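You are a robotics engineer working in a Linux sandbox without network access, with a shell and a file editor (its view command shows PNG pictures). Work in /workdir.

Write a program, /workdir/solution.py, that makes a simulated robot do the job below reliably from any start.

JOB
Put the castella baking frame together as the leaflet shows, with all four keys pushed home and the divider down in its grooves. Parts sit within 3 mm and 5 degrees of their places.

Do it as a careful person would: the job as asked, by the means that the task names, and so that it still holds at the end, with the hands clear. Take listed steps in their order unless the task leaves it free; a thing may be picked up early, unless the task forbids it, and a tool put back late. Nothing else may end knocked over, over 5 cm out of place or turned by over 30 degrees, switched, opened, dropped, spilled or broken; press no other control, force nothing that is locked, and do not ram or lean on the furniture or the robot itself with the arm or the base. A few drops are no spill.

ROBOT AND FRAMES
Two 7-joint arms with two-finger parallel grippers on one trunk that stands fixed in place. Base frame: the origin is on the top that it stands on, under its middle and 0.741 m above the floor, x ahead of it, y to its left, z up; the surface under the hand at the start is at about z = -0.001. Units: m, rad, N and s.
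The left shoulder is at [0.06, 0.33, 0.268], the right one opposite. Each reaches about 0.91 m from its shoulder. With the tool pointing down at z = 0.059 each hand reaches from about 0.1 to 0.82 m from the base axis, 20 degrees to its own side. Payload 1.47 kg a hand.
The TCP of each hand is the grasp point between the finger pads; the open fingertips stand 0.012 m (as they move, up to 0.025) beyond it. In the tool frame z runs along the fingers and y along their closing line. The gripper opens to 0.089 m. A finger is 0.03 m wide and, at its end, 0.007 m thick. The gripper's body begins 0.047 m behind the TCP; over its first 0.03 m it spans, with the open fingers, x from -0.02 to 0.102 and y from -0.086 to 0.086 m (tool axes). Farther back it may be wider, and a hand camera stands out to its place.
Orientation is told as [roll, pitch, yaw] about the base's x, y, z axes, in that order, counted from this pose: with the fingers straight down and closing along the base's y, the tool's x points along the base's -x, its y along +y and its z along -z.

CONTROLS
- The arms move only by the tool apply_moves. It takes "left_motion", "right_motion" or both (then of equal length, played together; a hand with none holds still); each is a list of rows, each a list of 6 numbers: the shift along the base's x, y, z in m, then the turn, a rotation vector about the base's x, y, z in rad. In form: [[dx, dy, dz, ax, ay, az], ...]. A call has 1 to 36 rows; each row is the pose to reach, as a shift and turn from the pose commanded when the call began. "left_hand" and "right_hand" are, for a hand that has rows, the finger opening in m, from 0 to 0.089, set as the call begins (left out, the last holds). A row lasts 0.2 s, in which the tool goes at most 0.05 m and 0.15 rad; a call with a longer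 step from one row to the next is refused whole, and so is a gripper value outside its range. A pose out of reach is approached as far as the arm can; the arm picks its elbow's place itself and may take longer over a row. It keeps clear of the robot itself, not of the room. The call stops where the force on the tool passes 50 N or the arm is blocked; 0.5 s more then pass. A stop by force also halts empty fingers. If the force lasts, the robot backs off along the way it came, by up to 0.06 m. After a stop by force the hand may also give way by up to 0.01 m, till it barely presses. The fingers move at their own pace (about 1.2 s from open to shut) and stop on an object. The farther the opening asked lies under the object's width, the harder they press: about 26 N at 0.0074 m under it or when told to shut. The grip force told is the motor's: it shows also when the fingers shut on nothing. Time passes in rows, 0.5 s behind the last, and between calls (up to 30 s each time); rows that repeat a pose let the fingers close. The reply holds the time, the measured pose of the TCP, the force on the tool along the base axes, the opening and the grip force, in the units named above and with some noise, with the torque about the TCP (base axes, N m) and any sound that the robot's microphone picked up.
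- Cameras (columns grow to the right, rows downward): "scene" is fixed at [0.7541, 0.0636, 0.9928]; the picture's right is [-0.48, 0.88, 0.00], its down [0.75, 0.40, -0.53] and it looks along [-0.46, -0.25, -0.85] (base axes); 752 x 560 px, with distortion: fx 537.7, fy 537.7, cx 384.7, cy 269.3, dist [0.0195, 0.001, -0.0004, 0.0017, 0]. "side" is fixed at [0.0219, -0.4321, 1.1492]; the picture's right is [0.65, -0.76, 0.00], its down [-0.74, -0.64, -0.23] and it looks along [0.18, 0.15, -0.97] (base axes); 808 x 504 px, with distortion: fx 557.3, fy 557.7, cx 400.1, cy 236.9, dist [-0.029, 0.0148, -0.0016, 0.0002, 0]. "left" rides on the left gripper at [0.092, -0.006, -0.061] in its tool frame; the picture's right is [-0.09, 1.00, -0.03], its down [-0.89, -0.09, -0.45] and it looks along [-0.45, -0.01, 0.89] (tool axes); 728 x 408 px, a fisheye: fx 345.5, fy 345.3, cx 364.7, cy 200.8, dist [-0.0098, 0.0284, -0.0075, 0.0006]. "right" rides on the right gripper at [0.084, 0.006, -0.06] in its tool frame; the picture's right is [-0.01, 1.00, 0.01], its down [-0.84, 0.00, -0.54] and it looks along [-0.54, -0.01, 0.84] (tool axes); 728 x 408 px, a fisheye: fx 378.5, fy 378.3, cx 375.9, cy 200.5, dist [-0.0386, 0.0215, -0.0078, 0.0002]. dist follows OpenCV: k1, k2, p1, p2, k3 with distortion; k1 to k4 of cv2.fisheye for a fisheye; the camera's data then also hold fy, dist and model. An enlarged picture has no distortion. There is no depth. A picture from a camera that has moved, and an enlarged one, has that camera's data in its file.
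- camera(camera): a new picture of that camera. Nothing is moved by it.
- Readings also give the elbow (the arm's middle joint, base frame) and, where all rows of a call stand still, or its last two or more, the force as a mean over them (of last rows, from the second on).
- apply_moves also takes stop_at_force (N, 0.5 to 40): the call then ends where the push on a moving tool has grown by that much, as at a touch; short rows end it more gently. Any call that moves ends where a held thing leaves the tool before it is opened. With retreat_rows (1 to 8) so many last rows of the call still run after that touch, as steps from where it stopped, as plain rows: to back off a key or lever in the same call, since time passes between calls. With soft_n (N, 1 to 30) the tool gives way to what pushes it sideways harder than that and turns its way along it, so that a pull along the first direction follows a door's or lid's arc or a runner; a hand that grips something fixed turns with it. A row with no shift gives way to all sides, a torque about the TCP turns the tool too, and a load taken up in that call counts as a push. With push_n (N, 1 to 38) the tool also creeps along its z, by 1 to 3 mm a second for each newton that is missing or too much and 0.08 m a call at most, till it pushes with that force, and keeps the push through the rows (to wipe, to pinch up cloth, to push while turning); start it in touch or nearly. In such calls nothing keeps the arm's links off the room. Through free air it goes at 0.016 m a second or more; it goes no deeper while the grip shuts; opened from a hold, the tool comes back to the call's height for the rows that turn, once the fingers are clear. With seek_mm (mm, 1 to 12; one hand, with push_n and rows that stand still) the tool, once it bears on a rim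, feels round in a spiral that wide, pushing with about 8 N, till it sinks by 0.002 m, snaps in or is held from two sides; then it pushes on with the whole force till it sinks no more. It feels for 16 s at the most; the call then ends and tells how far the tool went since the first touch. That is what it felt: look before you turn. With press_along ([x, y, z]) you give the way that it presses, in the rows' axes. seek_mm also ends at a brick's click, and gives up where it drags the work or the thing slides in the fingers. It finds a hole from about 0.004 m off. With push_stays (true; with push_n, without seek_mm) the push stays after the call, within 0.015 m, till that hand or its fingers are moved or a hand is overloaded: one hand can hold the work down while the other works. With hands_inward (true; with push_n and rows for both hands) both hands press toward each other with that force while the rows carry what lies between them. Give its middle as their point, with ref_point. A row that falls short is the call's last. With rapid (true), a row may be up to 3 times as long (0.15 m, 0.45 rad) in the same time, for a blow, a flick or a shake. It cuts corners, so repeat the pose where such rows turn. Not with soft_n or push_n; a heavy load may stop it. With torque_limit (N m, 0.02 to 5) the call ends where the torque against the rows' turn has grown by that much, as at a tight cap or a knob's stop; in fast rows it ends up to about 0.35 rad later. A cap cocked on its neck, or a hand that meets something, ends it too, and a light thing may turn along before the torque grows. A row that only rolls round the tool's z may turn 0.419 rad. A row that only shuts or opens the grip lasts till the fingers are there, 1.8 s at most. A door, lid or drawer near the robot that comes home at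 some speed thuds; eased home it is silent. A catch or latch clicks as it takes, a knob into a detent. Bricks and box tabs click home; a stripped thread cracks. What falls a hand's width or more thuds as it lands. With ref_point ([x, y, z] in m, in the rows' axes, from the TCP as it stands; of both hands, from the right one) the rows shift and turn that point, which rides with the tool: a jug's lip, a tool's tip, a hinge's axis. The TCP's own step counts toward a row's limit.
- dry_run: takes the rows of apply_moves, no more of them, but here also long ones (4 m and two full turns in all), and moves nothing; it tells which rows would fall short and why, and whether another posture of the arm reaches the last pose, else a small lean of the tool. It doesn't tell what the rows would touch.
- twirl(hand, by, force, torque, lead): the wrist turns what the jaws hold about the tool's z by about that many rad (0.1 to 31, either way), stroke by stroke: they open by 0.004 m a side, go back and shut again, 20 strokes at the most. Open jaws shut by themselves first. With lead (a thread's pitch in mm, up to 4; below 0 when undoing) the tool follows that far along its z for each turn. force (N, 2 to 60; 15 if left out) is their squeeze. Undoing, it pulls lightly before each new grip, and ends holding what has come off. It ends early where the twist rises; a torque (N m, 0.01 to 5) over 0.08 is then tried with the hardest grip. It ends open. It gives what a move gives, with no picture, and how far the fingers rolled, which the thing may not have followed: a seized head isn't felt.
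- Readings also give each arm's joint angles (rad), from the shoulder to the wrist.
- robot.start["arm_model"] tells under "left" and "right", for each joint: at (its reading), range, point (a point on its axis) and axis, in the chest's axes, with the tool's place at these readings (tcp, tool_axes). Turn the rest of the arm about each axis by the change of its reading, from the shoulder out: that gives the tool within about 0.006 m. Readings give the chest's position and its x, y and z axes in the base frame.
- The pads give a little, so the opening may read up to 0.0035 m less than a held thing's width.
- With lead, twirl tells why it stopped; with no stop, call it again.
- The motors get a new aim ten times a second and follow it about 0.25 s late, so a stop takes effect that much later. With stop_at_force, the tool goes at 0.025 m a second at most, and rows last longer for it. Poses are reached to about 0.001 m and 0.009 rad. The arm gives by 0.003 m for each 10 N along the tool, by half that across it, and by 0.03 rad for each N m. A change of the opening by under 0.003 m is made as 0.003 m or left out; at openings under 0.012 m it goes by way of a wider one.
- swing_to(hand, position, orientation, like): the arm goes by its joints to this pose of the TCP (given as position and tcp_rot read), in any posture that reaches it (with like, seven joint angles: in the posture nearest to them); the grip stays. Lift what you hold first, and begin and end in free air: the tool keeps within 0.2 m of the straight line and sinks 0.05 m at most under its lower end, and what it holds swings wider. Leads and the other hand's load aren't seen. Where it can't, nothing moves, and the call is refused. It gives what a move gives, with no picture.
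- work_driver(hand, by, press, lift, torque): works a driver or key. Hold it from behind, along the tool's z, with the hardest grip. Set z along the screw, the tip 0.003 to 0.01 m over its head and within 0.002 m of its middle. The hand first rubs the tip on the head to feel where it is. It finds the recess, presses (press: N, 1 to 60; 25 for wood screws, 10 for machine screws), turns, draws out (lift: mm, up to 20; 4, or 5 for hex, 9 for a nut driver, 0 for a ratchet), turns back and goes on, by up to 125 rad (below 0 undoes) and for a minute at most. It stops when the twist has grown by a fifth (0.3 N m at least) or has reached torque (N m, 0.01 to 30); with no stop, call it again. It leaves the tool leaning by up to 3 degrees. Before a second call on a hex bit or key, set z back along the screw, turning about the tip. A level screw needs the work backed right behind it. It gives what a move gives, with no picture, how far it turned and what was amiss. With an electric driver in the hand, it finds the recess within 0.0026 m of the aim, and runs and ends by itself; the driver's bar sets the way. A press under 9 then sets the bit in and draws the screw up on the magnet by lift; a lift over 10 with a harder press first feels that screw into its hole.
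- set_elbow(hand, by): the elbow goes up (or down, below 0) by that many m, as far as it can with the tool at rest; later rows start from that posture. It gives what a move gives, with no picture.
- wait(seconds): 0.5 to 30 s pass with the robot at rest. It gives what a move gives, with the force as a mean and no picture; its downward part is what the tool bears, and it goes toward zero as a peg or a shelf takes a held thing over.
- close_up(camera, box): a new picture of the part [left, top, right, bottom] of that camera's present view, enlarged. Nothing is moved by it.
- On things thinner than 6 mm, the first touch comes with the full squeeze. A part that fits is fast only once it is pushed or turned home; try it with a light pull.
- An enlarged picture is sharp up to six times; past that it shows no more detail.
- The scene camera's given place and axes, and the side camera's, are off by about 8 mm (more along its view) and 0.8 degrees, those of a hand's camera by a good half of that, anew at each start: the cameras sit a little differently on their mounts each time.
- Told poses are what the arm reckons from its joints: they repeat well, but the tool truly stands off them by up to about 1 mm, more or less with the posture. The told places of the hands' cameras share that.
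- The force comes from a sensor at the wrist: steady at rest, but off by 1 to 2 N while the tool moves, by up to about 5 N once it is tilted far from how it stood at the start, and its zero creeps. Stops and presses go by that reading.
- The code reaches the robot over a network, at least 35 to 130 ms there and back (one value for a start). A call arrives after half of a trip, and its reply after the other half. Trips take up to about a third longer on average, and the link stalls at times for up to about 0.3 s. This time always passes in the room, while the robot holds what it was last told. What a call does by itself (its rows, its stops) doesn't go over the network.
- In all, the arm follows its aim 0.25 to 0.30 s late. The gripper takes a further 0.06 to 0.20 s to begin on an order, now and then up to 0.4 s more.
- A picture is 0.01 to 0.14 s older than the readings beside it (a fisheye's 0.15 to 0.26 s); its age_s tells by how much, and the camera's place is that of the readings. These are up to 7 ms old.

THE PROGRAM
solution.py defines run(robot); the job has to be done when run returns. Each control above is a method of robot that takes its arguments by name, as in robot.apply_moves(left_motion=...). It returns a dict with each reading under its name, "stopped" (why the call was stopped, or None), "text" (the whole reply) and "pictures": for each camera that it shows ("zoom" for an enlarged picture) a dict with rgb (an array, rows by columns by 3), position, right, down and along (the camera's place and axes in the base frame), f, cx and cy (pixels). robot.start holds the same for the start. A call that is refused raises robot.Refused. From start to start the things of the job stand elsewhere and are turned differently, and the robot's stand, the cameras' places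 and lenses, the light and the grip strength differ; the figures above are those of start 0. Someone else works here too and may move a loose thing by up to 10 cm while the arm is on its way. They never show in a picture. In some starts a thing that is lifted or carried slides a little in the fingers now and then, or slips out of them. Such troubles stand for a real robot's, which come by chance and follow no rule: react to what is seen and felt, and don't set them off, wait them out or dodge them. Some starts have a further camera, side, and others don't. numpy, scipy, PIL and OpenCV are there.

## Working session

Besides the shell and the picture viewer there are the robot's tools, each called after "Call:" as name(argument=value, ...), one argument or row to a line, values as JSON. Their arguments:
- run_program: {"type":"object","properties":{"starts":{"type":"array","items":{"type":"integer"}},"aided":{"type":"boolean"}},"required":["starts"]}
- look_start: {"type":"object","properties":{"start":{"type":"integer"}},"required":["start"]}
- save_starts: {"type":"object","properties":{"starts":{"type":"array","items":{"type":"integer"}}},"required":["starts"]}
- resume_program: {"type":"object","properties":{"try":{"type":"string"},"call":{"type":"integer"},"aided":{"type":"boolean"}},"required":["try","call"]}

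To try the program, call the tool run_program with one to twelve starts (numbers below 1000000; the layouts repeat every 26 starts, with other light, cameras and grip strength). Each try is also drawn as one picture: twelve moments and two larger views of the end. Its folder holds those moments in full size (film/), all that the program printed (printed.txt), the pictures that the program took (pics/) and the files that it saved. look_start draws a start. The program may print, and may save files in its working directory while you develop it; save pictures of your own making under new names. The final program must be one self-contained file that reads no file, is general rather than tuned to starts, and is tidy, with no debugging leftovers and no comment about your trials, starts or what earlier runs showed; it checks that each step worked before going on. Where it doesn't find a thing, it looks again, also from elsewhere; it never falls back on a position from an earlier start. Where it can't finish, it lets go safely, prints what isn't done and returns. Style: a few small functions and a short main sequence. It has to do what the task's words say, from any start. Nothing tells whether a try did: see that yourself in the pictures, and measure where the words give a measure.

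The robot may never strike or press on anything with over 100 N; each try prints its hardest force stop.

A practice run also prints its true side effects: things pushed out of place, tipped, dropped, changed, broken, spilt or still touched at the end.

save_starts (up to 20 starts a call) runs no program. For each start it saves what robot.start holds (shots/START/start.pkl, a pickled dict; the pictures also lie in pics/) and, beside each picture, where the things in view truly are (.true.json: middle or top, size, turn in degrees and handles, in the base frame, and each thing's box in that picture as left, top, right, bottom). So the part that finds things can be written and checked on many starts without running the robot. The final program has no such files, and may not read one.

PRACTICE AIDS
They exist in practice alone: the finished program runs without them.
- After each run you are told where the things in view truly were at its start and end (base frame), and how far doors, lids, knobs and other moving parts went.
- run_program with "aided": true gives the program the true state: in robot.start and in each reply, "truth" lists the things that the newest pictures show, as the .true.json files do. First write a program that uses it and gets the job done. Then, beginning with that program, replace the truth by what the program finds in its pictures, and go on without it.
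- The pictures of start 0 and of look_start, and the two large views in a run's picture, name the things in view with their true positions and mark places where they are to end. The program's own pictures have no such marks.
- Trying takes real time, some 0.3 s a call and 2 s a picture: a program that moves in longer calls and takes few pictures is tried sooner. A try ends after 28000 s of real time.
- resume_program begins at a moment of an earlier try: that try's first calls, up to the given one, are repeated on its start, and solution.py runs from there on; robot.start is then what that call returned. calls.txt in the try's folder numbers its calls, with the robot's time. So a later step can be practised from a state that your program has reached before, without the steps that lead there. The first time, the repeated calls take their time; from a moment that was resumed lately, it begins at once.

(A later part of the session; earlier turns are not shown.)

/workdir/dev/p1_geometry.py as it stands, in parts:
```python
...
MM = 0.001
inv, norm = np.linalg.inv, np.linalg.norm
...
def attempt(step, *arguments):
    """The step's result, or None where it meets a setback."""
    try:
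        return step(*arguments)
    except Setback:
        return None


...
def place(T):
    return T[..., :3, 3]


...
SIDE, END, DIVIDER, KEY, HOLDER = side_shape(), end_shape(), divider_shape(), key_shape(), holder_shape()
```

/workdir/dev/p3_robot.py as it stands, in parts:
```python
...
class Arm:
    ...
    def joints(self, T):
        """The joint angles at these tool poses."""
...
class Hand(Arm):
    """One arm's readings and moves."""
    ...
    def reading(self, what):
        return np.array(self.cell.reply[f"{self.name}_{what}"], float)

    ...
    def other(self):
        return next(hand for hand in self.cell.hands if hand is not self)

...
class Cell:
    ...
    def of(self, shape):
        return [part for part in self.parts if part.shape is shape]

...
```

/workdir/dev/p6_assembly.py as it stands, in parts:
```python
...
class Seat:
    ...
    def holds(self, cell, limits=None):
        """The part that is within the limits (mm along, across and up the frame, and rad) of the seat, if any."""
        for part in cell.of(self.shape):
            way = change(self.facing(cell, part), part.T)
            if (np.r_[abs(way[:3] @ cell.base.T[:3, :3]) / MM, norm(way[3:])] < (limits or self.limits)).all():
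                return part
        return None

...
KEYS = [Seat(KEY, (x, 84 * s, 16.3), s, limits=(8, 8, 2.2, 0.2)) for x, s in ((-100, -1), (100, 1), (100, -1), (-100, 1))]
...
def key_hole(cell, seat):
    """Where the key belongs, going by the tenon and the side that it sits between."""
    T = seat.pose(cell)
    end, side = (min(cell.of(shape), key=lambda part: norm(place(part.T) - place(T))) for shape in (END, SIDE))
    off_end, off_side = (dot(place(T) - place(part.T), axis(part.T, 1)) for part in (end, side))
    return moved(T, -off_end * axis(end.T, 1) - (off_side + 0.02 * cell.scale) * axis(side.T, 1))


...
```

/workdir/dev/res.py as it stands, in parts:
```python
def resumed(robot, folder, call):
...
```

```bash
cd /workdir; cat dev/p6_assembly.py; cat dev/dbg.py dev/res.py dev/x7.py dev/build.sh
```

```text
from p5_handling import *


# ---------------------------------------------------------------- the frame

class Seat:
    """Where a part belongs in the frame (mm and quarter turns), and from how far off it is slid there."""

    def __init__(self, shape, at, quarters, run=0, limits=(3, 2.5, 2, 0.06)):
        self.shape, self.at, self.turn = shape, np.array(at) * MM, Z * quarters * np.pi / 2
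        self.run, self.limits = run * MM, limits

    def pose(self, cell, frame=None, out=0.0):
        frame = cell.base.T @ pose(0.064 * cell.scale * Y) if frame is None else frame
        return frame @ pose((self.at + out * self.run * Y) * cell.scale, self.turn)

    def facing(self, cell, part, out=0.0):
        """The seat's pose, turned the way round that the part is."""
        poses = self.pose(cell, out=out) @ self.shape.alike
        return poses[np.argmin(norm(change(poses, part.T), axis=1))]

    def holds(self, cell, limits=None):
        """The part that is within the limits (mm along, across and up the frame, and rad) of the seat, if any."""
        for part in cell.of(self.shape):
            way = change(self.facing(cell, part), part.T)
            if (np.r_[abs(way[:3] @ cell.base.T[:3, :3]) / MM, norm(way[3:])] < (limits or self.limits)).all():
                return part
        return None

    def zone(self, cell, frame=None):
        """The room that the part and the fingers beside it pass through."""
        half = abs(pose(turn=self.turn)[:3, :3]) @ self.shape.half
        low, high = (self.at - half) / MM - 16, (self.at + half + self.run * Y) / MM + 16
        return placed(MIDDLE.pose(cell, frame) @ pose(turn=-MIDDLE.turn), boxes(*np.c_[low, high]), cell.scale)


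FIRST_SIDE = Seat(SIDE, (0, -64, 0), 0)
ENDS = [Seat(END, (x, 0, 0), 1, run=66) for x in (-100, 100)]
SECOND_SIDE = Seat(SIDE, (0, 64, 0), 2, run=64, limits=(1.3, 2, 2, 0.02))
KEYS = [Seat(KEY, (x, 84 * s, 16.3), s, limits=(8, 8, 2.2, 0.2)) for x, s in ((-100, -1), (100, 1), (100, -1), (-100, 1))]
MIDDLE = Seat(DIVIDER, (0, 0, 0), 1, limits=(5, 5, 1.8, 0.1))
WALLS = [FIRST_SIDE, *ENDS, SECOND_SIDE]
ROUNDS = 14


def plan_joint(cell, seat, frame, start, obstacles):
    """Grasps for one hand to steady the first side while the other slides a part from `start` to its seat."""
    base, goal = FIRST_SIDE.pose(cell, frame), seat.pose(cell, frame)
    stroke = axis(base, 1) * dot(axis(base, 1), place(goal) - place(start))

    def usable(hand, shape, T, shifts):
        every = grasps(cell, shape, T)
        square = near(every.approach @ every.hold, np.eye(4), MM, 0.01) & (every.opening > every.width + 0.012)
        every = pick(every, square)
        tools = moved((T @ every.approach)[:, None], shifts)
        kept = within_reach(hand, tools[:, :2]).all(1)
        for k in range(len(shifts[:2])):
            kept[kept] = room_from_above(hand, tools[kept, k], every.opening[kept], obstacles) > 0.003
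        return pick(every, kept), hand.body(tools[kept], hand.joints(tools[kept]), 0.04)

    best = np.inf,
    for worker in cell.hands:
        pushes, pushing = usable(worker, seat.shape, start, np.array([stroke, NIL, stroke + HOVER * Z, HOVER * Z]))
        stays, staying = usable(worker.other, SIDE, base, np.array([NIL]))
        awkward = stays.cost + 20 * abs(place(stays.approach)[:, 0] - seat.at[0])
        for k in np.argsort(awkward):
            better = np.flatnonzero(1.5 * pushes.cost + awkward[k] < best[0])
            for stage in range(4):
                better = better[gap(pushing[better, stage], claimed(staying[k, 0]), 0.018) >= 0.018] if len(better) else better
            for j in better[:1]:
                best = 1.5 * pushes.cost[j] + awkward[k], worker, pick(pushes, j), pick(stays, k)
    if np.isinf(best[0]):
        raise Setback(f"the hands have no room to slide the {seat.shape.name} home")
    return best


def plan_site(cell):
    """The long side to begin with and the frame's pose: in reach of both hands, with the fewest parts to move."""
    x, y, quarter = choices(np.arange(-0.3, 0.3, 0.02), np.arange(-0.07, 0.071, 0.014), np.arange(4))
    sides, ends = cell.of(SIDE), cell.of(END)
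    frames = cell.settled(SIDE, cell.board @ pose(x * X + y * Y, quarter * np.pi / 2 * Z))
    frames = np.concatenate([frames, [upright(side) @ pose(0.064 * cell.scale * Y) for side in sides]])
    feet = np.array([(x, y, 0) for x in (-115, 115) for y in (-80, 140)]) * MM * cell.scale
    zones = np.stack([seat.zone(cell, frames) for seat in WALLS], 1)
    fixed = np.concatenate([grown(cell.bulk(cell.of(HOLDER)), 0.02), TRUNK, *(hand.column for hand in cell.hands)])
    free = (cell.on_board(apply(frames, feet), 0.008).all(1) & (gap(zones, fixed) > 0).all(1)
            & (gap(zones, cell.furniture) > -0.008).all(1) & (frames[:, 2, 2] > 0.99))
    frames, zones = frames[free], zones[free]
    crossing = {part: (gap(zones, cell.bulk([part]), 0.05) < 0.04 * part.fallen) * (1 + part.fallen) for part in cell.parts}
    spans = np.array([norm((place(frames) - hand.shoulder)[:, :2], axis=1) for hand in cell.hands])
    sites = []
    for (first, second), pair, order in itertools.product(*map(itertools.permutations, (sides, ends, (1, 2)))):
        turns = {part: k for k, part in enumerate((first, *pair, second))}
        moves = sum(crossing[part][:, [0, *order, 3][:turns.get(part, 4)]].max(1, initial=0) for part in cell.parts)
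        cost = moves + ~near(FIRST_SIDE.pose(cell, frames), upright(first), MM, 0.01) + 60 * ((spans - 0.47) ** 2).sum(0)
        sites += [(cost[k], k, first) for k in np.argsort(cost)[:60]]
    plans, tried = [], []
    for cost, k, first in sorted(sites, key=lambda site: site[0]):
        if len(plans) < 4 and not any(near(frames[k], frames[j], 0.045, 0.3) for j in tried):
            tried.append(k)
            if strain := attempt(rehearse, cell, frames[k]):
                plans.append((cost + 0.25 * strain, first, frames[k]))
            note("site", cost, strain, place(frames[k]), axis(frames[k], 1))
    if not plans:
        raise Setback("there is no place to build the frame")
    return min(plans, key=lambda plan: plan[0])[1:]


def rehearse(cell, frame):
    """How awkward it would be to build the frame at this pose."""
    holes, keys = np.array([seat.pose(cell, frame) for seat in KEYS]), np.array([key.T for key in cell.of(KEY)])
    approaches, served = grasps(cell, KEY, holes[0]).approach, False
    for hand in cell.hands:
        takes, puts = (within_reach(hand, poses[:, None] @ approaches) for poses in (keys, holes))
        puts[puts] = hand.room((holes[:, None] @ approaches)[puts], 0.04, hand.other.parked) > 0.01
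        served |= (takes | np.c_[[key.fallen for key in cell.of(KEY)]]) @ puts.T
    fixed = cell.bulk(cell.of(HOLDER) + cell.of(KEY))
    joints = [plan_joint(cell, seat, frame, seat.pose(cell, frame, 1), fixed)[0] for seat in WALLS[1:]]
    return sum(joints) + 2 * ((~served).sum(0) ** 2).sum()


def upright(part):
    """The part's pose, taken the way round that has its z axis upward."""
    poses = part.T @ part.shape.alike
    return poses[np.argmax(poses[:, 2, 2])]


def make_room(cell, zone, part):
    """Moves what else stands loose in the zone to free places on the board; returns whether it could."""
    cleared = True
    for other in loose(cell):
        if other is not part and gap(cell.bulk([other]), zone) < -0.003:
            spots = free_spots(cell, other, other.T)
            spots = spots[gap(placed(spots, other.shape.bulk, cell.scale), zone) > 0]
            if len(spots) and (held := lift(cell, other, spots[:60:5])):
                set_down(*held)
            else:
                cleared = False
    return cleared


def fetch(cell, parts, goals, zone=boxes()):
    """Clears the zone and lifts the first of the parts that can be had, if need be after making room around it."""
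    for margin, part in itertools.product((0, 0.07), parts):
        if margin:
            make_room(cell, grown(cell.bulk([part]), margin), part)
        if (make_room(cell, zone, part) or make_room(cell, zone, None)) and (held := lift(cell, part, goals)):
            return held
    raise Setback(f"there is no way to get the {parts[0].shape.name} to its place")


def on_track(cell, seat):
    """The part that stands ready for its seat or is partly in it."""
    return cell.base and seat.holds(cell, (14, seat.run / MM + 24, 3, 0.2))


def built(cell):
    """The walls that are in the frame or on their way into it."""
    return [part for seat in WALLS if (part := on_track(cell, seat))]


def loose(cell):
    """The parts that are neither in the frame nor in the holder."""
    return [part for part in cell.parts if part not in (*built(cell), cell.base and MIDDLE.holds(cell)) and part.shape is not HOLDER
            and not (part.shape is KEY and part.T[2, 2] > 0.9)]


def find_frame(cell):
    """Takes as the frame's first side the one with the most walls at it, once it has any."""
    def walls_at(side):
        side.T, cell.base = upright(side), side
        return len(built(cell)) + 0.1 * sum(bool(seat.holds(cell)) for seat in ENDS) + 0.05 * (side is former)

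    former = cell.base
    if walls_at(max(cell.of(SIDE), key=walls_at)) < 2:
        cell.base = None


def account_for_keys(cell):
    """Where a key was not found, shifts the fallen planks that may hide it before the next search."""
    if len(cell.of(KEY)) < len(KEYS):
        make_room(cell, cell.bulk(part for part in loose(cell) if part.fallen and part.shape is not KEY), None)
        raise Setback("a key is nowhere to be seen")


def lay_first_side(cell):
    """Step 1: one long side stands where there is room to build."""
    side, frame = (cell.base, None) if cell.base else plan_site(cell)
    cell.site = np.concatenate([seat.zone(cell, frame) for seat in (*WALLS, MIDDLE)])
    if not near(FIRST_SIDE.pose(cell, frame), upright(side), MM, 0.01):
        set_down(*fetch(cell, [side], FIRST_SIDE.pose(cell, frame)[None], FIRST_SIDE.zone(cell, frame)))
    side.T, cell.base = upright(side), side


def join(cell, seats):
    """Steps 2 and 3: each part is stood in front of its seat and slid home."""
    def bother(choice):
        seat, part = choice
        return (sum(gap(cell.bulk([other]), seat.zone(cell)) < -0.003 for other in loose(cell) if other is not part)
                + 3 * min(gap(cell.bulk([part]), wall.zone(cell)) for wall in open_seats))

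    for _ in range(len(seats) + 3):
        open_seats = [seat for seat in seats if not seat.holds(cell)]
        if not open_seats:
            return
        ready = [(seat, on_track(cell, seat)) for seat in open_seats if on_track(cell, seat)]
        spare = [part for part in loose(cell) if part.shape is seats[0].shape]
        seat, part = ready[0] if ready else min(itertools.product(open_seats, spare), key=bother)
        if ready:
            make_room(cell, seat.zone(cell), part)
        else:
            set_down(*fetch(cell, [part], seat.pose(cell, out=1)[None], seat.zone(cell)))
        slide_home(cell, seat, part)
    raise Setback(f"a {seats[0].shape.name} does not go home")


def way_home(cell, seat, part):
    """The poses that the part slides through. The second side goes on askew, so as to catch one tenon after the other."""
    goal, (along, outward) = seat.facing(cell, part), cell.base.T[:3, :2].T
    out = dot(outward, place(part.T) - place(goal))
    way = [moved(goal, outward * out)]
    if seat is SECOND_SIDE and out > 0.036 * cell.scale:
        ends = [on_track(cell, end).T for end in ENDS]
        tips = [place(T) + axis(T, 0) * np.sign(dot(axis(T, 0), outward)) * 0.1125 * cell.scale for T in ends]
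        asides, outs = (tips - place(goal)) @ along - np.array([-0.1, 0.1]) * cell.scale, (tips - place(goal)) @ outward
        note("tips", asides / MM, outs / MM)
        way = []
        for aside, depths in zip(asides.repeat(2), np.array([(-6, -15), (8, -6), (8, -6), (12, 10)]) * MM):
            first, second = outs - depths
            way.append(moved(goal, along * aside + outward * (first + second) / 2, Z * (second - first) / 0.2 / cell.scale))
    return way + [moved(goal, outward * min(out, 0.015)), moved(goal, -0.0015 * outward)]


def slide_home(cell, seat, part):
    """One hand steadies the first side while the other slides the part along the board into its seat."""
    cost, hand, push, stay = plan_joint(cell, seat, None, part.T, cell.bulk(p for p in cell.parts if p is not part))
    note("joint", hand.name, cost, place(push.approach), axis(push.approach, 2), place(stay.approach), axis(stay.approach, 2))
    study(hand.other, built(cell))
    way = np.array(way_home(cell, seat, part)) @ inv(part.T)
    take(hand.other, cell.base, stay)
    take(hand, part, push)
    for tool in way @ hand.aim:
        stopped = hand.glide(tool, 0.003, stop_at_force=7)
        note("slid", bool(stopped), change(tool, hand.T) / MM, hand.reading("ft_force"), hand.other.reading("ft_force"))
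        if stopped:
            break
    release(hand)
    release(hand.other)
    withdraw(hand)
    withdraw(hand.other)
    study(hand, built(cell))
    note("home", change(seat.facing(cell, part), part.T)[:3] @ cell.base.T[:3, :3] / MM)


def key_hole(cell, seat):
    """Where the key belongs, going by the tenon and the side that it sits between."""
    T = seat.pose(cell)
    end, side = (min(cell.of(shape), key=lambda part: norm(place(part.T) - place(T))) for shape in (END, SIDE))
    off_end, off_side = (dot(place(T) - place(part.T), axis(part.T, 1)) for part in (end, side))
    return moved(T, -off_end * axis(end.T, 1) - (off_side + 0.02 * cell.scale) * axis(side.T, 1))


def grooves(cell):
    """Where the divider belongs, going by the two grooves."""
    a, b = (place(side.T) for side in cell.of(SIDE))
    return framed((a + b) / 2, unit(b - a), np.cross(Z, unit(b - a)), Z)


def lower_into(hand, seat, where, stages):
    """Lowers the load to where(), through the stages (mm aside and above), and pushes it home; the other hand watches."""
    cell, part = hand.cell, hand.load

    def tool(aside, above):
        return moved(where() @ pose(aside * MM * X), above * MM * cell.scale * Z) @ inv(hand.hold)

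    walls, (hover, mouth, entered) = built(cell), stages
    for _ in range(5):
        hand.travel(tool(*hover))
        watched = watch(hand, place(part.T) - part.shape.half[2] * Z)
        look(hand, walls, watched)
        note("aim", watched, change(hand.aim, tool(*hover)) / MM)
        if near(hand.aim, tool(*hover), 0.012, 0.15):
            hand.glide(tool(*hover), 0.004)
            if not any(hand.glide(tool(*stage), step, stop_at_force=5) for stage, step in ((mouth, 0.004), (entered, 0.0015))):
                break
            note("blocked", change(where(), part.T) / MM, hand.reading("ft_force"))
            hand.glide(tool(*hover), 0.008)
    else:
        raise Setback(f"the {part.shape.name} does not enter its place")
    hand.glide(tool(0, -3), 0.003, stop_at_force=14)
    note("pushed", change(where(), part.T) / MM, hand.reading("ft_force"))
    release(hand)
    hand.glide(moved(hand.aim, hover[1] * MM * Z), 0.015)
    part.T = where()
    look(hand, walls + [part], watched)
    note("seated", change(where(), part.T) / MM)
    if not seat.holds(cell):
        raise Setback(f"the {part.shape.name} did not go home")
    part.T, part.resting = where(), True


def insert_keys(cell):
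    """Step 4: the keys go down through the tenons, flat side to the frame; fallen and far keys go first."""
    def ease(key):
        return key.T[2, 2] / 2 - min(norm(place(key.T) - hand.shoulder) for hand in cell.hands) + cell.rng.exponential(3 * cell.unrest)

    while open_seats := [seat for seat in KEYS if not seat.holds(cell)]:
        spare = [key for key in cell.of(KEY) if all(key is not seat.holds(cell) for seat in KEYS)]
        holes = np.array([key_hole(cell, seat) for seat in open_seats])
        stuck = [key for key in spare if gap(placed(holes, KEY.bulk, cell.scale), cell.bulk([key])).min() < 0]
        hand, goal = fetch(cell, sorted(stuck or spare, key=ease), holes)
        seat = open_seats[np.argmin(norm(place(holes - goal), axis=1))]
        lower_into(hand, seat, lambda: key_hole(cell, seat), ((2, 75), (1, 46), (0.7, 32)))


def insert_divider(cell):
    """Step 5: the divider goes down its grooves."""
    if not MIDDLE.holds(cell):
        hand, goal = fetch(cell, cell.of(DIVIDER), grooves(cell)[None])
        flip = inv(grooves(cell)) @ goal
        lower_into(hand, MIDDLE, lambda: grooves(cell) @ flip, ((0, 84), (0, 74), (0, 60)))


def undone(cell):
    """The names of the parts that are not in their places."""
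    return [seat.shape.name for seat in (*WALLS, *KEYS, MIDDLE) if not (cell.base and seat.holds(cell))]


def run(robot):
    cell = Cell(robot)
    cell.find_bench([cell.view(name, picture) for name, picture in robot.start["pictures"].items()])
    for _ in range(ROUNDS):
        try:
            survey(cell)
            find_frame(cell)
            if not undone(cell):
                break
            account_for_keys(cell)
            lay_first_side(cell)
            join(cell, ENDS)
            join(cell, [SECOND_SIDE])
            insert_keys(cell)
            insert_divider(cell)
        except (Setback, robot.Refused) as setback:
            note("SETBACK", *(f.name for f in traceback.extract_tb(setback.__traceback__)[1:]))
            print(f"Setback: {setback}.")
            cell.unrest += 0.03
            for hand in cell.hands:
                attempt(let_go, hand)
    for hand in cell.hands:
        attempt(hand.park)
    print(f"Not in place: {', '.join(undone(cell))}." if undone(cell) else "The frame is together.")


# ================= development only
import pickle, time, traceback
np.set_printoptions(precision=2, suppress=True, linewidth=200)
DBG = dict(calls=0, truth=[], log=[], t0=time.time(), looks=0, quiet=False)
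SHAPES = {'long frame side': SIDE, 'short frame end': END, 'loaf divider': DIVIDER, 'frame key': KEY, 'key holder': HOLDER}


def note(*a):
    def f(x):
        if isinstance(x, (float, np.floating)):
            return '%.3g' % x
        if isinstance(x, list) and x and isinstance(x[0], (float, np.floating)):
            return str(np.array(x))
        return str(x)
    if not DBG['quiet']:
        print('#%d' % DBG['calls'], *map(f, a), flush=True)


def true_error(part):
    c = [t for t in DBG['truth'] if SHAPES.get(t['name']) is part.shape and 'size' in t]
    if not c:
        return None
    t = min(c, key=lambda t: norm(t['centre'] - place(part.T)))
    yaw = np.degrees(np.arctan2(part.T[1, 0], part.T[0, 0])) - t['yaw'] - (0 if part.shape is SIDE else 90)
    return np.r_[(place(part.T) - t['centre']) / MM, (yaw + 90) % (360 if part.shape is KEY else 180) - 90, t['tilt']].round(1)


def state_of(cell):
    return dict(parts=[(p.shape.name, p.T.copy(), p.resting) for p in cell.parts], level=cell.level, scale=cell.scale,
                board=(cell.board, cell.board_half, cell.furniture), calibrated=cell.calibrated,
                base=cell.parts.index(cell.base) if cell.base in cell.parts else None,
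                cams={n: (c.error, c.tint) for n, c in cell.cameras.items()},
                hands=[(cell.parts.index(h.load) if h.load in cell.parts else None, h.hold, h.aim, None, h.parked) for h in cell.hands],
                reply={k: v for k, v in cell.reply.items() if k != 'pictures'})


def restore(cell, s):
    by = {x.name: x for x in SHAPES.values()}
    cell.parts = [Part(by[n], T, r) for n, T, r in s['parts']]
    cell.level, cell.scale, cell.calibrated = s['level'], s['scale'], s['calibrated']
    cell.board, cell.board_half, cell.furniture = s['board']
    cell.base = None if s['base'] is None else cell.parts[s['base']]
    for n, (e, t) in s['cams'].items():
        cell.cameras[n].error, cell.cameras[n].tint = e, t
    for h, (k, *rest) in zip(cell.hands, s['hands']):
        h.load = None if k is None else cell.parts[k]
        h.hold, h.aim, h.nest, h.parked = rest
    cell.reply = s['reply']


def record(cell, views, parts, before=None):
    note('look', views[0].camera.name, len(views), 'pic', len(DBG['log']), 'view', views[-1].error / MM)
    for p, T in zip(parts, before or [p.T for p in parts]):
        note('    ', p.shape.name, 'moved', (change(T, p.T) / MM).round(1), 'sup %.2f/%d' % support(cell, views, p), 'err', true_error(p))


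class Spy:
    def __init__(self, robot):
        self.robot, self.start, self.Refused = robot, robot.start, robot.Refused

    def __getattr__(self, name):
        def call(**arguments):
            DBG['calls'] += 1
            reply = getattr(self.robot, name)(**arguments)
            if reply.get('pictures'):
                DBG['truth'] = reply.get('truth', [])
                DBG['log'].append((DBG['calls'], reply['pictures'], DBG['truth'], state_of(DBG['cell'])))
            if reply.get('stopped'):
                note('STOP', name, reply['stopped'])
            for row in reply.get('text', '').splitlines():
                if 'sound' in row.lower() or 'heard' in row.lower():
                    note('SOUND', row)
            return reply
        return call


_cell_init, _run = Cell.__init__, run


def _init(self, robot):
    DBG['cell'] = self
    _cell_init(self, robot)


Cell.__init__ = _init


def run(robot):
    import io, contextlib
    out = io.StringIO()
    try:
        with contextlib.redirect_stdout(out):
            _run(Spy(robot))
    except Exception:
        out.write(traceback.format_exc()[-900:])
    open('notes.txt', 'w').write(out.getvalue())
    pickle.dump((robot.start, DBG['log']), open('log.pkl', 'wb'))
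    print(*[row[:200] for row in out.getvalue().splitlines() if not row.startswith('#')][-14:], sep='\n')
    print('calls', DBG['calls'], 'pictures', len(DBG['log']), 'real %.0f cpu %.0f' % (time.time() - DBG['t0'], time.process_time()))


def resumed(robot, folder, call):
    start, log = pickle.load(open(f'/workdir/runs/{folder}/log.pkl', 'rb'))
    now, robot.start = robot.start, start
    robot.robot.start = start
    cell = Cell(robot)
    restore(cell, [e for e in log if e[0] <= call][-1][3])
    cell.reply = now
    for h in cell.hands:
        if h.load:
            h.width, h.loose_width = h.opening, h.opening + 0.018
    if cell.base:
        cell.site = np.concatenate([seat.zone(cell) for seat in (*WALLS, MIDDLE)])
    DBG['calls'] = call
    return cell


def _run(robot):
    cell = resumed(robot, '021_start7', 196)
    part = [p for p in cell.of(SIDE) if p.fallen][0]
    hand = cell.hands[1]
    hand.set_opening(0)
    for force, lean, shift in ((4, 0, -0.02 * X), (8, 0, -0.02 * X), (15, 0, -0.02 * X), (8, 0, 0.04 * Y), (8, 0, -0.04 * X), (8, 0, -0.05 * X), (15, 0, -0.05 * X), (8, 0, 0.05 * Y)):
        top = place(part.T) + Z * 0.009
        for lean in np.arange(0, 0.7, 0.05):
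            tool = pose(top + Z * 0.015 * np.sin(lean), -lean * Y) @ DOWN @ pose(-Z * fingertip(0), np.pi * Z)
            if hand.reaches(tool):
                break
        hand.travel(moved(tool, 0.03 * Z))
        hand.glide(moved(tool, -0.01 * Z), 0.003, stop_at_force=3)
        note('touch', change(tool, hand.T) / MM, hand.reading('ft_force'))
        a = hand.aim
        hand.glide(moved(hand.aim, shift), 0.003, push_n=force, press_along=[0, 0, -1])
        note('dragged', change(a, hand.T) / MM, hand.reading('ft_force'), cell.reply['text'][:300].replace('\n', '|'))
        hand.aim = hand.T
        hand.glide(moved(hand.aim, 0.05 * Z))
        note('up', change(hand.aim, hand.T) / MM)
        robot.camera(camera='right')
        t = min([t for t in DBG['truth'] if 'long' in t['name']], key=lambda t: t['centre'][2])
        print(force, lean, shift, 'moved', (t['centre'] - place(part.T)) / MM, t['yaw'])
        part.T = moved(part.T, t['centre'] - place(part.T))
#!/bin/bash
# usage: build.sh [extra files]  -> solution.py
cd /workdir; cat dev/p[0-9]_*.py "$@" | grep -v '^from p[0-9]_' > solution.py
```

```bash
cd /workdir; for f in tmp/n.sh tmp/sb.sh tmp/mv.py tmp/see.py tmp/rp.py tmp/cont.py tmp/ed.py tmp/all.sh; do echo "== $f"; cat $f; done
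```

```text
== tmp/n.sh
#!/bin/bash
# n.sh run from to [exclude-regex]
awk -v a=$2 -v b=$3 '{ if ($1 ~ /^#/) n=substr($1,2)+0; if (n>=a && n<=b) print }' /workdir/runs/$1/notes.txt | grep -v -E "${4:-relocate}" | sed -E 's/ +/ /g; s/\[ /[/g; s/moved \[0. 0. 0. 0. 0. 0.\] //' | cut -c1-170
== tmp/sb.sh
#!/bin/bash
# sb.sh run [lines before] : context of each setback
grep -v -E "relocate (long|short|key holder|div)" /workdir/runs/$1/notes.txt | grep -v "^Setback" | grep -B${2:-5} SETBACK | sed -E 's/ +/ /g; s/\[ /[/g; s/moved \[0. 0. 0. 0. 0. 0.\] //' | cut -c1-150
== tmp/mv.py
"""true moves of things between logged pictures"""
import pickle,sys,numpy as np
st,log=pickle.load(open(f'runs/{sys.argv[1]}/log.pkl','rb')); last=None
for c,p,t,s in log:
    if int(sys.argv[3])<=c<=int(sys.argv[4]):
        r=[(x['centre'],x.get('yaw'),x.get('tilt')) for x in t if sys.argv[2] in x['name']]
        if r and r!=last: print(c,*p,str(r).replace(', ',' ')); last=r
== tmp/see.py
"""usage: see.py run call[,call..] [shape|all] [zoom]  - logged pictures with the belief held when they were taken"""
from rp import *
ims=[]; L=Log(sys.argv[1]); calls=eval(sys.argv[2]+','); what=(sys.argv+['all'])[3]
for k,e in enumerate(L.log):
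    if e[0] in calls:
        v=L.at(k+1); c=L.cell
        ims.append(show(c,v,2,[p for p in c.parts if what in p.shape.name] or None,crop=what!='all',pad=25))
sheet(ims,min(2,len(ims)),800,450)
== tmp/rp.py
"""replay of logged pictures with the present code"""
import sys,pickle,time,subprocess,types,os,glob; sys.path[:0]=['tmp']
src=subprocess.run("cat dev/p[0-9]_*.py dev/dbg.py | grep -v '^from p[0-9]_'",shell=True,capture_output=True,text=True).stdout
fn=f'/tmp/sol_{os.getpid()}.py'; open(fn,'w').write(src)
S=types.ModuleType('S'); exec(compile(src,fn,'exec'),S.__dict__); globals().update({k:v for k,v in S.__dict__.items() if not k.startswith('__')})
class R: pass
class Log:
    def __init__(s,run):
        s.r=R(); s.r.start,s.log=pickle.load(open(glob.glob(f'runs/{run}/log.pkl')[0],'rb')); s.cell=Cell(s.r)
    def at(s,k):
        """state as it was when picture k (from 1) was taken"""
        DBG['calls'],pics,DBG['truth'],st=s.log[k-1]; restore(s.cell,pickle.loads(pickle.dumps(st))); (n,p),=pics.items()
        s.r.camera=s.r.close_up=lambda **k:dict(pictures=pics)
        s.hand=next((h for h in s.cell.hands if h.name==n),None)
        return s.cell.view(n,p)
def show(cell,v,k=2,parts=None,crop=True,pad=15,dots=True):
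    im=cv2.resize(v.lens['rgb'][...,::-1].copy(),None,fx=k,fy=k,interpolation=cv2.INTER_CUBIC); S=cell.solid(cell.parts); Q=[]
    for p in parts or cell.parts:
        P=apply(p.T,p.shape.points*cell.scale); q=(v.project(P[v.sees(P,S)])[0]+.5)*k-.5; Q+=list(q)
        for x in q if dots else (): cv2.circle(im,tuple((x*16).round().astype(int)),16,(255,255,0),-1,cv2.LINE_AA,4)
    if crop and len(Q):
        a=(np.min(Q,0)-pad*k).clip(0).astype(int); b=(np.max(Q,0)+pad*k).astype(int); im=im[a[1]:b[1],a[0]:b[0]]
    return im
def sheet(ims,n=3,W=500,H=400,out='tmp/a.jpg'):
    c=np.zeros((H*((len(ims)+n-1)//n),W*n,3),np.uint8)
    for i,im in enumerate(ims):
        f=min(W/im.shape[1],H/im.shape[0]); im=cv2.resize(im,(int(im.shape[1]*f),int(im.shape[0]*f)),interpolation=cv2.INTER_AREA if f<1 else cv2.INTER_CUBIC)
        c[i//n*H:i//n*H+im.shape[0],i%n*W:i%n*W+im.shape[1]]=im
    cv2.imwrite(out,c)
== tmp/cont.py
"""usage: cont.py run call  - goes on kinematically from the state at the last picture up to that call"""
from fake import *
import glob
def state(run,call):
    start,log=pickle.load(open(f'runs/{run}/log.pkl','rb')); r=Fake(0); r.start=start
    st=[e for e in log if e[0]<=call][-1][3]; c=Cell(r); restore(c,st); r.r=dict(st['reply']); r.r['stopped']=None
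    for h in c.hands:
        if h.load: h.width=h.opening; h.loose_width=h.opening+.018
    S.look=lambda *a,**k:None
    if c.base: c.site=np.concatenate([seat.zone(c) for seat in (*WALLS,MIDDLE)])
    return c
def rest(c):
    find_frame(c); lay_first_side(c); join(c,ENDS); join(c,[SECOND_SIDE]); insert_keys(c); insert_divider(c)
def explain(h,goal):
    c=h.cell; print(h.name,h.angles,h.joints(goal),place(h.aim),place(goal),h.other.angles)
    for rise in (0,.08,.15):
      first,last=h.joints(moved(h.aim,Z*rise)),h.joints(moved(goal,Z*rise))
      for tuck,share in ((0,.5),(1,.5),(-1,.5)):
        middle = first + share * (last - first)
        middle[1:6] += abs(tuck) * ((TUCKED if tuck > 0 else STRETCHED) - middle)[1:6]
        A=np.r_[np.linspace(first,middle,8),np.linspace(middle,last,8)]
        B=h.body(h.tool_at(A),A,h.opening)
        if h.load: B=np.concatenate([B,placed(h.tool_at(A)@h.hold,h.load.shape.bulk,c.scale)],1)
        for nm,O in dict(leaf=c.furniture[:1],pillar=c.furniture[1:2],wall=c.furniture[2:],trunk=TRUNK,col=h.other.column,other=h.other.standing(),parts=c.bulk(p for p in c.parts if p is not h.load)).items():
            g=gap(B,O)
            if g.min()<.004: print(rise,tuck,share,nm,*(g/MM).round().astype(int),'box',gap(B[g.argmin()][:,None],O).argmin())
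orig=Hand.travel
def travel(h,goal):
    try: return orig(h,goal)
    except Setback as e:
        print(e); explain(h,goal); sys.exit()
if __name__=='__main__':
    Hand.travel=travel
    rest(state(sys.argv[1],int(sys.argv[2])))
== tmp/ed.py
import re
def sub(f,a,b,n=1):
    s=open(f).read(); assert s.count(a)>=1,(f,a); assert n==0 or s.count(a)==n,(f,a,s.count(a)); open(f,'w').write(s.replace(a,b))
def fn(f,name,text):
    """replace a top-level def/class, or a method given as Class.method"""
    L=open(f).read().split('\n'); i=0; ind=''
    for part in name.split('.'):
        if i: ind='    '
        i=next(k for k in range(i,len(L)) if re.match(rf'{ind}(def|class) {part}\b',L[k]))
    j=i+1
    while j<len(L) and (not L[j].strip() or L[j].startswith(ind+' ')): j+=1
    while not L[j-1].strip(): j-=1
    if not text:
        while j<len(L) and not L[j].strip(): j+=1
    open(f,'w').write('\n'.join(L[:i]+(text.strip('\n').split('\n') if text else [])+L[j:]).rstrip('\n')+'\n')
P1,P2,P3,P4,P5,P6=['dev/'+n for n in('p1_geometry.py','p2_views.py','p3_robot.py','p4_vision.py','p5_handling.py','p6_assembly.py')]
== tmp/all.sh
export OMP_NUM_THREADS=1; P=${1:-tmp/fake.py}
python $P 0 2 4 6 8 10 12 14 16 18 20 22 24 > tmp/f1.txt 2>&1 & python $P 1 3 5 7 9 11 13 15 17 19 21 23 25 > tmp/f2.txt 2>&1; wait
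cat tmp/f1.txt tmp/f2.txt | awk '!/ ok / || /False/' | cut -c1-260; echo ok: $(cat tmp/f1.txt tmp/f2.txt | grep -c ' ok ')
```

```bash
cd /workdir; bash tmp/n.sh 024_start8 262 318 'relocate' | cut -c1-220; sed -n 262,318p runs/024_start8/calls.txt | cut -c1-200
```

```text
#264 look right 1 pic 63 view [0. 0. 0. 0. 0. 0.]
#264 key moved [-2.3 0.8 -0.9 3.4 30.5 27.2] sup 0.87/96 err [-1.5 0.5 -0.1 -11.6 39. ]
#268 look left 1 pic 64 view [0. 0. 0. 0. 0. 0.]
#268 key moved [1.1 -0.6 -0. -16.7 -37.7 -57.1] sup 0.93/93 err [0.1 -0.3 -0.6 -15.5 39. ]
#271 grip key 0.0232 0.0232 [-1.2 2.2 0.3]
#276 REFUSED left [0.18 0.97 0.07 0.86 0.87 1.43 1.91] [0.71 -0.39 -0. 2.55 -0.24 0.73 -2.42] [0.69 -0. 0.21] [0.38 0.09 0.21]
#277 REFUSED left [0.18 0.97 0.07 0.86 0.87 1.43 1.91] [0.48 0.29 0. 1.71 0.33 1.08 -0.26] [0.69 -0. 0.21] [0.54 0.01 0.23]
#284 look left 2 pic 66 view [0.16 -0.11 0.14 -0.02 -0.56 0.48]
#284 long side moved [0. -0.3 0. 0. 0. -2.8] sup 0.93/234 err [0.2 -0.6 -0.3 -0.2 0. ]
#284 long side moved [-0.2 0.3 0. 0. 0. -1.7] sup 0.87/161 err [0. 0. -0.3 -0.2 0. ]
#284 short end moved [-0.2 0.4 0. 0. 0. -1.5] sup 0.87/187 err [0.2 0.8 -0.3 -0.1 0. ]
#284 short end moved [-0.1 -0.3 0. 0. 0. -7.8] sup 0.81/106 err [-0.4 -0.6 -0.3 -0.5 0. ]
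#284 key moved [3.8 -0.4 0.8 5.8 3.1 11.9] sup 0.70/195 err [0.3 0.1 -1.1 0.8 0. ]
#284 aim True [-4.04 0.88 -0.86 -5.79 -3.12 -14.68]
#288 pushed [0.84 0.11 -0.69 -1.71 -1.83 3.78] [-0.8 1.4 4.9]
#292 look left 2 pic 68 view [-0.03 -0.03 0.24 0.24 0.22 0.14]
#292 long side moved [-0.7 0.6 0. 0. 0. 4.7] sup 0.90/306 err [-0.5 0. -0.3 0. 0. ]
#292 long side moved [-0.1 0.5 0. 0. 0. 2.9] sup 0.81/161 err [-0.1 0.5 -0.3 -0. 0. ]
#292 short end moved [-0.1 -0. 0. 0. 0. 4.6] sup 0.92/174 err [0.1 0.8 -0.3 0.2 0. ]
#292 short end moved [-0.1 0.8 0. 0. 0. 10.7] sup 0.79/134 err [0.5 0.2 -0.3 0.1 0. ]
#292 key moved [0. 1.1 -0.6 26.1 7.4 27.4] sup 0.92/129 err [-0.3 0.5 -0.7 2.3 0. ]
#292 seated [0.51 1.04 -0.62 26.04 7.49 22.71]
#292 lift key left 1.73 0.0327 [0. 0. 0.05] [0. 0. -1.]
#296 look left 1 pic 69 view [0. 0. 0. 0. 0. 0.]
#296 key moved [2.1 0.2 0. -0. 0. 50.4] sup 0.67/63 err [1.9 0. -0.1 1.5 2. ]
#299 grip key 0.0147 0.0147 [0.2 0. -0.1]
#302 ASTRAY None [0.48 0.47 -0.01 1.51 0.01 1.16 1.89]
#305 ASTRAY None [0.48 0.47 -0.01 1.52 0.01 1.15 1.89]
#305 SETBACK insert_keys lower_into travel
Setback: the left hand did not arrive.
#308 ASTRAY None [0.63 0.45 0.01 1.67 0. 1. 2.19]
#309 ASTRAY None [0.63 0.47 0.01 1.71 -0.01 0.96 2.19]
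#310 STOP apply_moves stopped in row 1 (left hand): the force on the tool changed by as much as was asked; the commanded pose now lies on the row's line, as far along as 
262 494.7 s apply_moves
263 494.9 s camera
264 496.1 s apply_moves
265 498.2 s swing_to
266 500.1 s swing_to
267 500.2 s camera
268 501.6 s apply_moves
269 503.9 s apply_moves
270 505.4 s apply_moves
271 506.9 s apply_moves
272 508.5 s apply_moves
273 510.8 s swing_to
274 512.5 s apply_moves
275 514.9 s swing_to
276 517.0 s swing_to
277 520.2 s swing_to
278 521.1 s apply_moves
279 524.0 s swing_to
280 524.1 s camera
281 524.5 s camera
282 526.7 s apply_moves
283 528.9 s apply_moves
284 531.6 s apply_moves
285 534.9 s apply_moves
286 536.6 s apply_moves
287 538.5 s apply_moves
288 538.6 s camera
289 538.8 s camera
290 542.8 s swing_to
291 544.1 s apply_moves
292 550.4 s swing_to
293 550.5 s camera
294 552.0 s apply_moves
295 554.2 s apply_moves
296 555.8 s apply_moves
297 557.5 s apply_moves
298 559.3 s swing_to
299 560.4 s apply_moves
300 561.2 s apply_moves
301 562.2 s apply_moves
302 563.0 s apply_moves
303 564.1 s apply_moves
304 565.3 s swing_to
305 566.6 s apply_moves
306 567.4 s apply_moves
307 568.5 s apply_moves
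308 569.8 s apply_moves
309 570.9 s apply_moves
310 572.0 s apply_moves
311 573.9 s swing_to
312 574.1 s camera
313 576.0 s swing_to
314 576.1 s camera
315 579.0 s swing_to
316 579.1 s camera
317 581.9 s swing_to
318 582.0 s camera
```

```bash
cd /workdir; ls runs/024_start8 runs/024_start8/film; cat runs/024_start8/printed.txt | tail -30 | cut -c1-250; python tmp/mv.py 024_start8 long 260 330; python tmp/mv.py 024_start8 divider 260 330;  python tmp/mv.py 024_start8 'frame key' 290 330
```

```text
runs/024_start8:
calls.txt
film
film.png
log.pkl
notes.txt
pics
printed.txt
solution.py

runs/024_start8/film:
00_0s.png
01_69s.png
02_126s.png
03_223s.png
04_344s.png
05_513s.png
06_683s.png
07_834s.png
08_982s.png
09_1178s.png
10_1404s.png
11_1598s.png
Setback: the left hand did not arrive.
Setback: a divider is not where it was.
Setback: a divider is not where it was.
Setback: there is no way to get the divider to its place.
Setback: there is no way to get the divider to its place.
Setback: there is no way to get the divider to its place.
Setback: there is no way to get the divider to its place.
Setback: there is no way to get the divider to its place.
Setback: there is no way to get the divider to its place.
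Setback: there is no way to get the divider to its place.
Setback: there is no way to get the divider to its place.
Setback: there is no way to get the divider to its place.
Setback: there is no way to get the divider to its place.
Not in place: divider.
calls 758 pictures 216 real 2556 cpu 417
264 right [([0.489 0.052 0.041] 172.0 0) ([0.47 -0.082 0.041] -8.0 0)]
315 left [([0.451 -0.01 0.041] 158.0 0) ([0.398 -0.136 0.041] -23.0 0)]
264 right [([0.292 -0.076 0.041] 172.0 0)]
315 left [([0.234 -0.077 0.027] 166.0 58)]
291 left [([0.187 -0.155 0.056] -22.0 2) ([0.388 0.088 0.058] -9.0 0) ([0.363 -0.089 0.058] 172.0 0) ([0.596 0.058 0.058] -8.0 0)]
315 left [([0.519 0.009 0.015] 27.0 90) ([0.362 0.05 0.058] -23.0 0) ([0.292 -0.116 0.058] 156.0 0) ([0.556 -0.03 0.058] -22.0 0)]
```

```bash
cd /workdir; cat tmp/fake.py | head -120; python tmp/see.py 024_start8 296,315,317,319
```

```text
"""kinematic stand-in: checks the planners only"""
import sys,pickle,time,subprocess,types,traceback; sys.path[:0]=['tmp']
import numpy as np
from lay import truth
src=subprocess.run("cat dev/p[0-9]_*.py dev/dbg.py | grep -v '^from p[0-9]_'",shell=True,capture_output=True,text=True).stdout
import os
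fn=f'/tmp/sol_{os.getpid()}.py'; open(fn,'w').write(src)
S=types.ModuleType('S'); exec(compile(src,fn,'exec'),S.__dict__); globals().update({k:v for k,v in S.__dict__.items() if not k.startswith('__')})
class Fake:
    class Refused(Exception): pass
    def __init__(s,n):
        s.start=pickle.load(open(f'shots/{n}/start.pkl','rb')); s.r={k:v for k,v in s.start.items() if k!='pictures'}; s.r['stopped']=None; s.n=0
    def put(s,h,T):
        s.r[h.name+'_position']=place(T).tolist(); s.r[h.name+'_tcp_rot']=Rotation.from_matrix((T@DOWN)[:3,:3]).as_euler('xyz').tolist(); s.r[h.name+'_joint angles']=h.joints(T).tolist()
    def swing_to(s,hand,position,orientation,like):
        DBG['calls']+=1
        h=[h for h in DBG['cell'].hands if h.name==hand][0]
        s.put(h,pose(np.array(position),Rotation.from_euler('xyz',orientation).as_rotvec())@DOWN); return dict(s.r)
    def wait(s,**k): return dict(s.r)
    def apply_moves(s,**k):
        DBG['calls']+=1; cell=DBG['cell']
        for h in cell.hands:
            if h.name+'_motion' in k:
                rows=np.array(k[h.name+'_motion']); d=np.diff(np.r_[np.zeros((1,6)),rows],axis=0)
                assert len(rows)<=36 and norm(d[:,:3],axis=1).max()<=.05 and norm(d[:,3:],axis=1).max()<=.15,'refused'
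                T=moved(h.aim,rows[-1,:3],rows[-1,3:]); s.put(h,T)
                if not h.reaches(T,.25): print('   !! unreachable glide',h.name,h.joints(T))
                if h.name+'_hand' in k:
                    w=k[h.name+'_hand']
                    for p in cell.parts:
                        if p.shape is not HOLDER and (abs(apply(inv(p.T)@T,PAD+.024*Z)/cell.scale-p.shape.bulk[0,3])<p.shape.bulk[0,4]).all(1).any():
                            w=max(w,2*cell.scale*p.shape.bulk[0,4,abs(p.T[:3,:3].T@axis(T,1)).argmax()]-.002)
                    s.r[h.name+'_grip_width']=w
        return dict(s.r,stopped='touch' if k.get('stop_at_force')==3 else None)
def trial(n,quiet=True,tweak=None):
    DBG.update(calls=0,quiet=quiet); tr=truth(n) if n not in(6,7) else pickle.load(open(__import__('glob').glob(f'runs/01[0-3]_start{n}/log.pkl')[-1],'rb'))[2]; count={}
    def survey(cell):
        if cell.calibrated: return
        for h in cell.hands[::-1]: h.park()
        cell.scale=[max(t['size'])/.266 for t in tr if 'long' in t['name']][0]; b=[t for t in tr if 'board' in t['name']][0]; cell.level=b['foot_top_z'][1]
        B=pose([*b['centre'][:2],cell.level],Z*np.radians(b['yaw'])); S.find_board=lambda *a:(B,np.array(b['size'][:2])/2)
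        cell.find_bench([cell.view(k,p) for k,p in cell.robot.start['pictures'].items()]); S.find_board=find_board
        cell.parts=[Part(SHAPES[t['name']],pose(t['centre'],Z*np.radians(t['yaw']+(0 if 'long' in t['name'] else 90))),'frame key'!=t['name']) for t in tr if t['name'] in SHAPES]
        for p in cell.parts:
            if p.resting: p.T=cell.settled(p.shape,p.T)
        assert len(cell.parts)==10,len(cell.parts)
        if tweak: tweak(cell)
        cell.calibrated=True
    def look(hand,parts,watched=None):
        count[watched]=count.get(watched,0)+1
    def carry_(*a): count['carry']=count.get('carry',0)+1; return set_down(*a)
    S.survey,S.look,S.set_down=survey,look,carry_
    t=time.time(); S.ROUNDS=3
    import io,contextlib; out=io.StringIO() if quiet else sys.stdout
    try:
        with contextlib.redirect_stdout(out): S._run(Fake(n))
        res=out.getvalue() if quiet else ''; res='ok' if res.replace('Setback: fell.\n','')=='The frame is together.\n' else ('RECOVERED ' if 'together' in res else '')+' | '.join(dict.fromkeys(res.splitlines()[:-1]))
    except Setback as e: res='SETBACK '+str(e)+' | '+' > '.join(f.name for f in traceback.extract_tb(e.__traceback__)[2:])
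    except Exception: res=traceback.format_exc()[-900:]
    print(n,res,'calls',DBG['calls'],count,'cpu %.0f'%(time.time()-t),flush=True)
if __name__=='__main__':
    for a in sys.argv[1:]:
        if a!='-v': trial(int(a),'-v' not in sys.argv)
```

View /workdir/tmp/a.jpg

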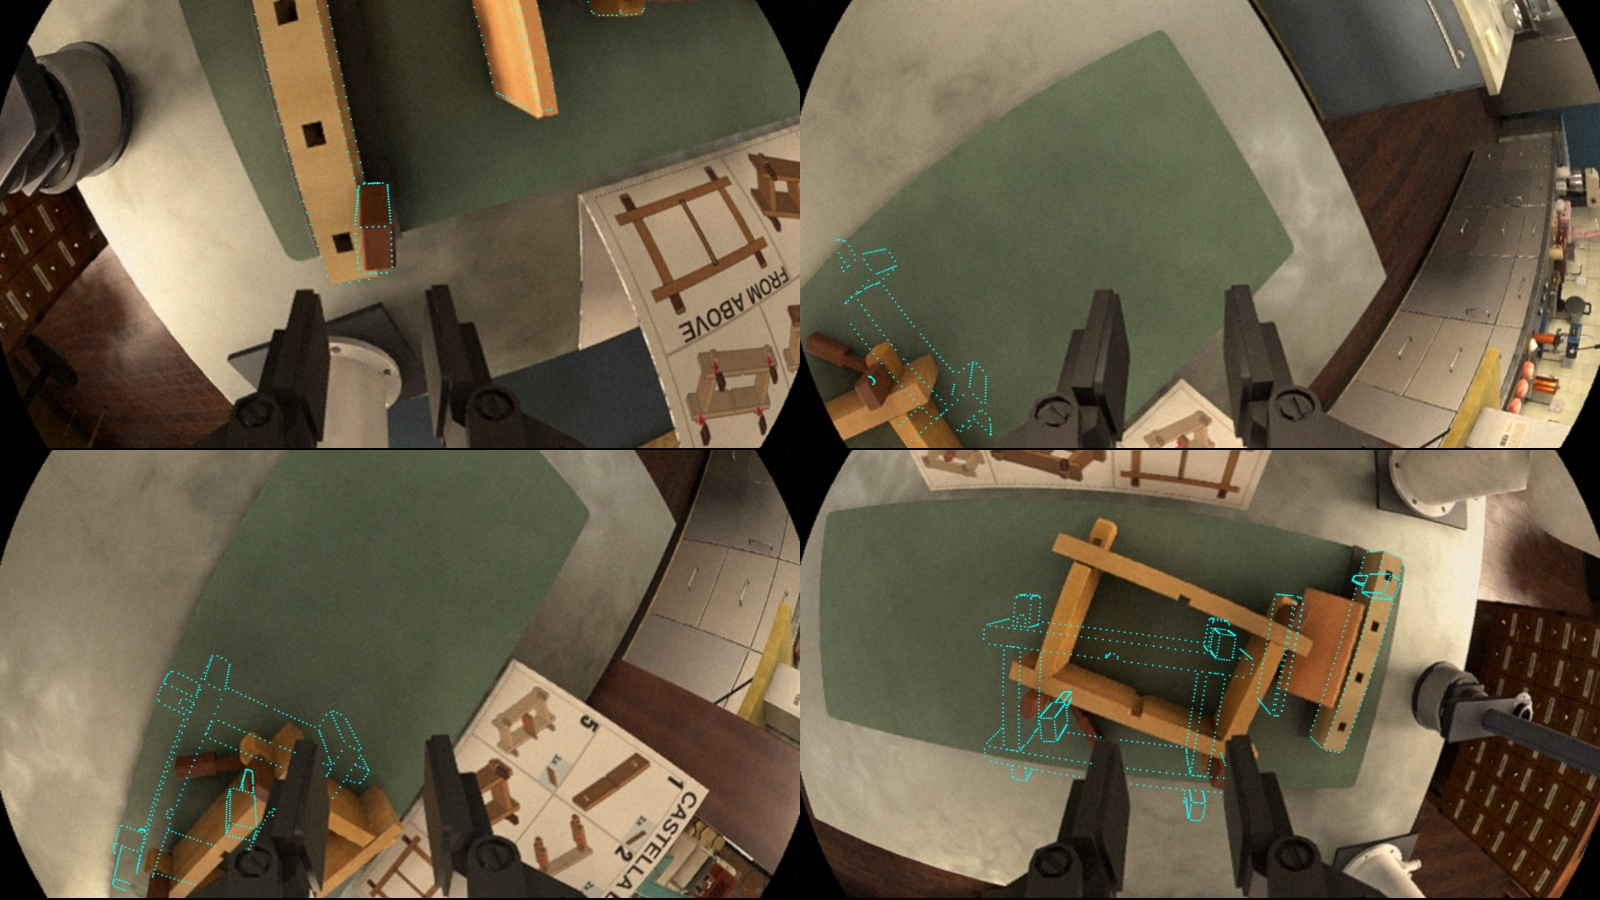

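```bash
cd /workdir; cat > dev/x8.py <<'E'


def _run(robot):
    cell = resumed(robot, '024_start8', 299)
    hand = cell.hands[0]
    key = min(cell.of(KEY), key=lambda k: norm(place(k.T) - place(hand.T)))
    hand.aim = hand.T
    hand.load, hand.hold, hand.width, hand.loose_width = key, inv(hand.T) @ key.T, hand.opening, 0.03
    key.resting = False
    tr = Hand.take_reply
    def take_reply(h, reply, goal):
        r = tr(h, reply, goal)
        print(h.name, 'goal', place(goal) / MM, h.joints(goal), 'is', place(h.T) / MM, h.angles, h.reading('ft_force'), reply['text'][:200].split('\n')[0])
        return r
    Hand.take_reply = take_reply
    seat = [s for s in KEYS if not s.holds(cell)][0]
    print(place(hand.other.T), hand.other.angles)
    attempt(lower_into, hand, seat, lambda: key_hole(cell, seat), ((2, 75), (1, 46), (0.7, 32)))
    robot.camera(camera='scene')
E
dev/build.sh dev/dbg.py dev/res.py dev/x8.py
```

```text
(no output)
```

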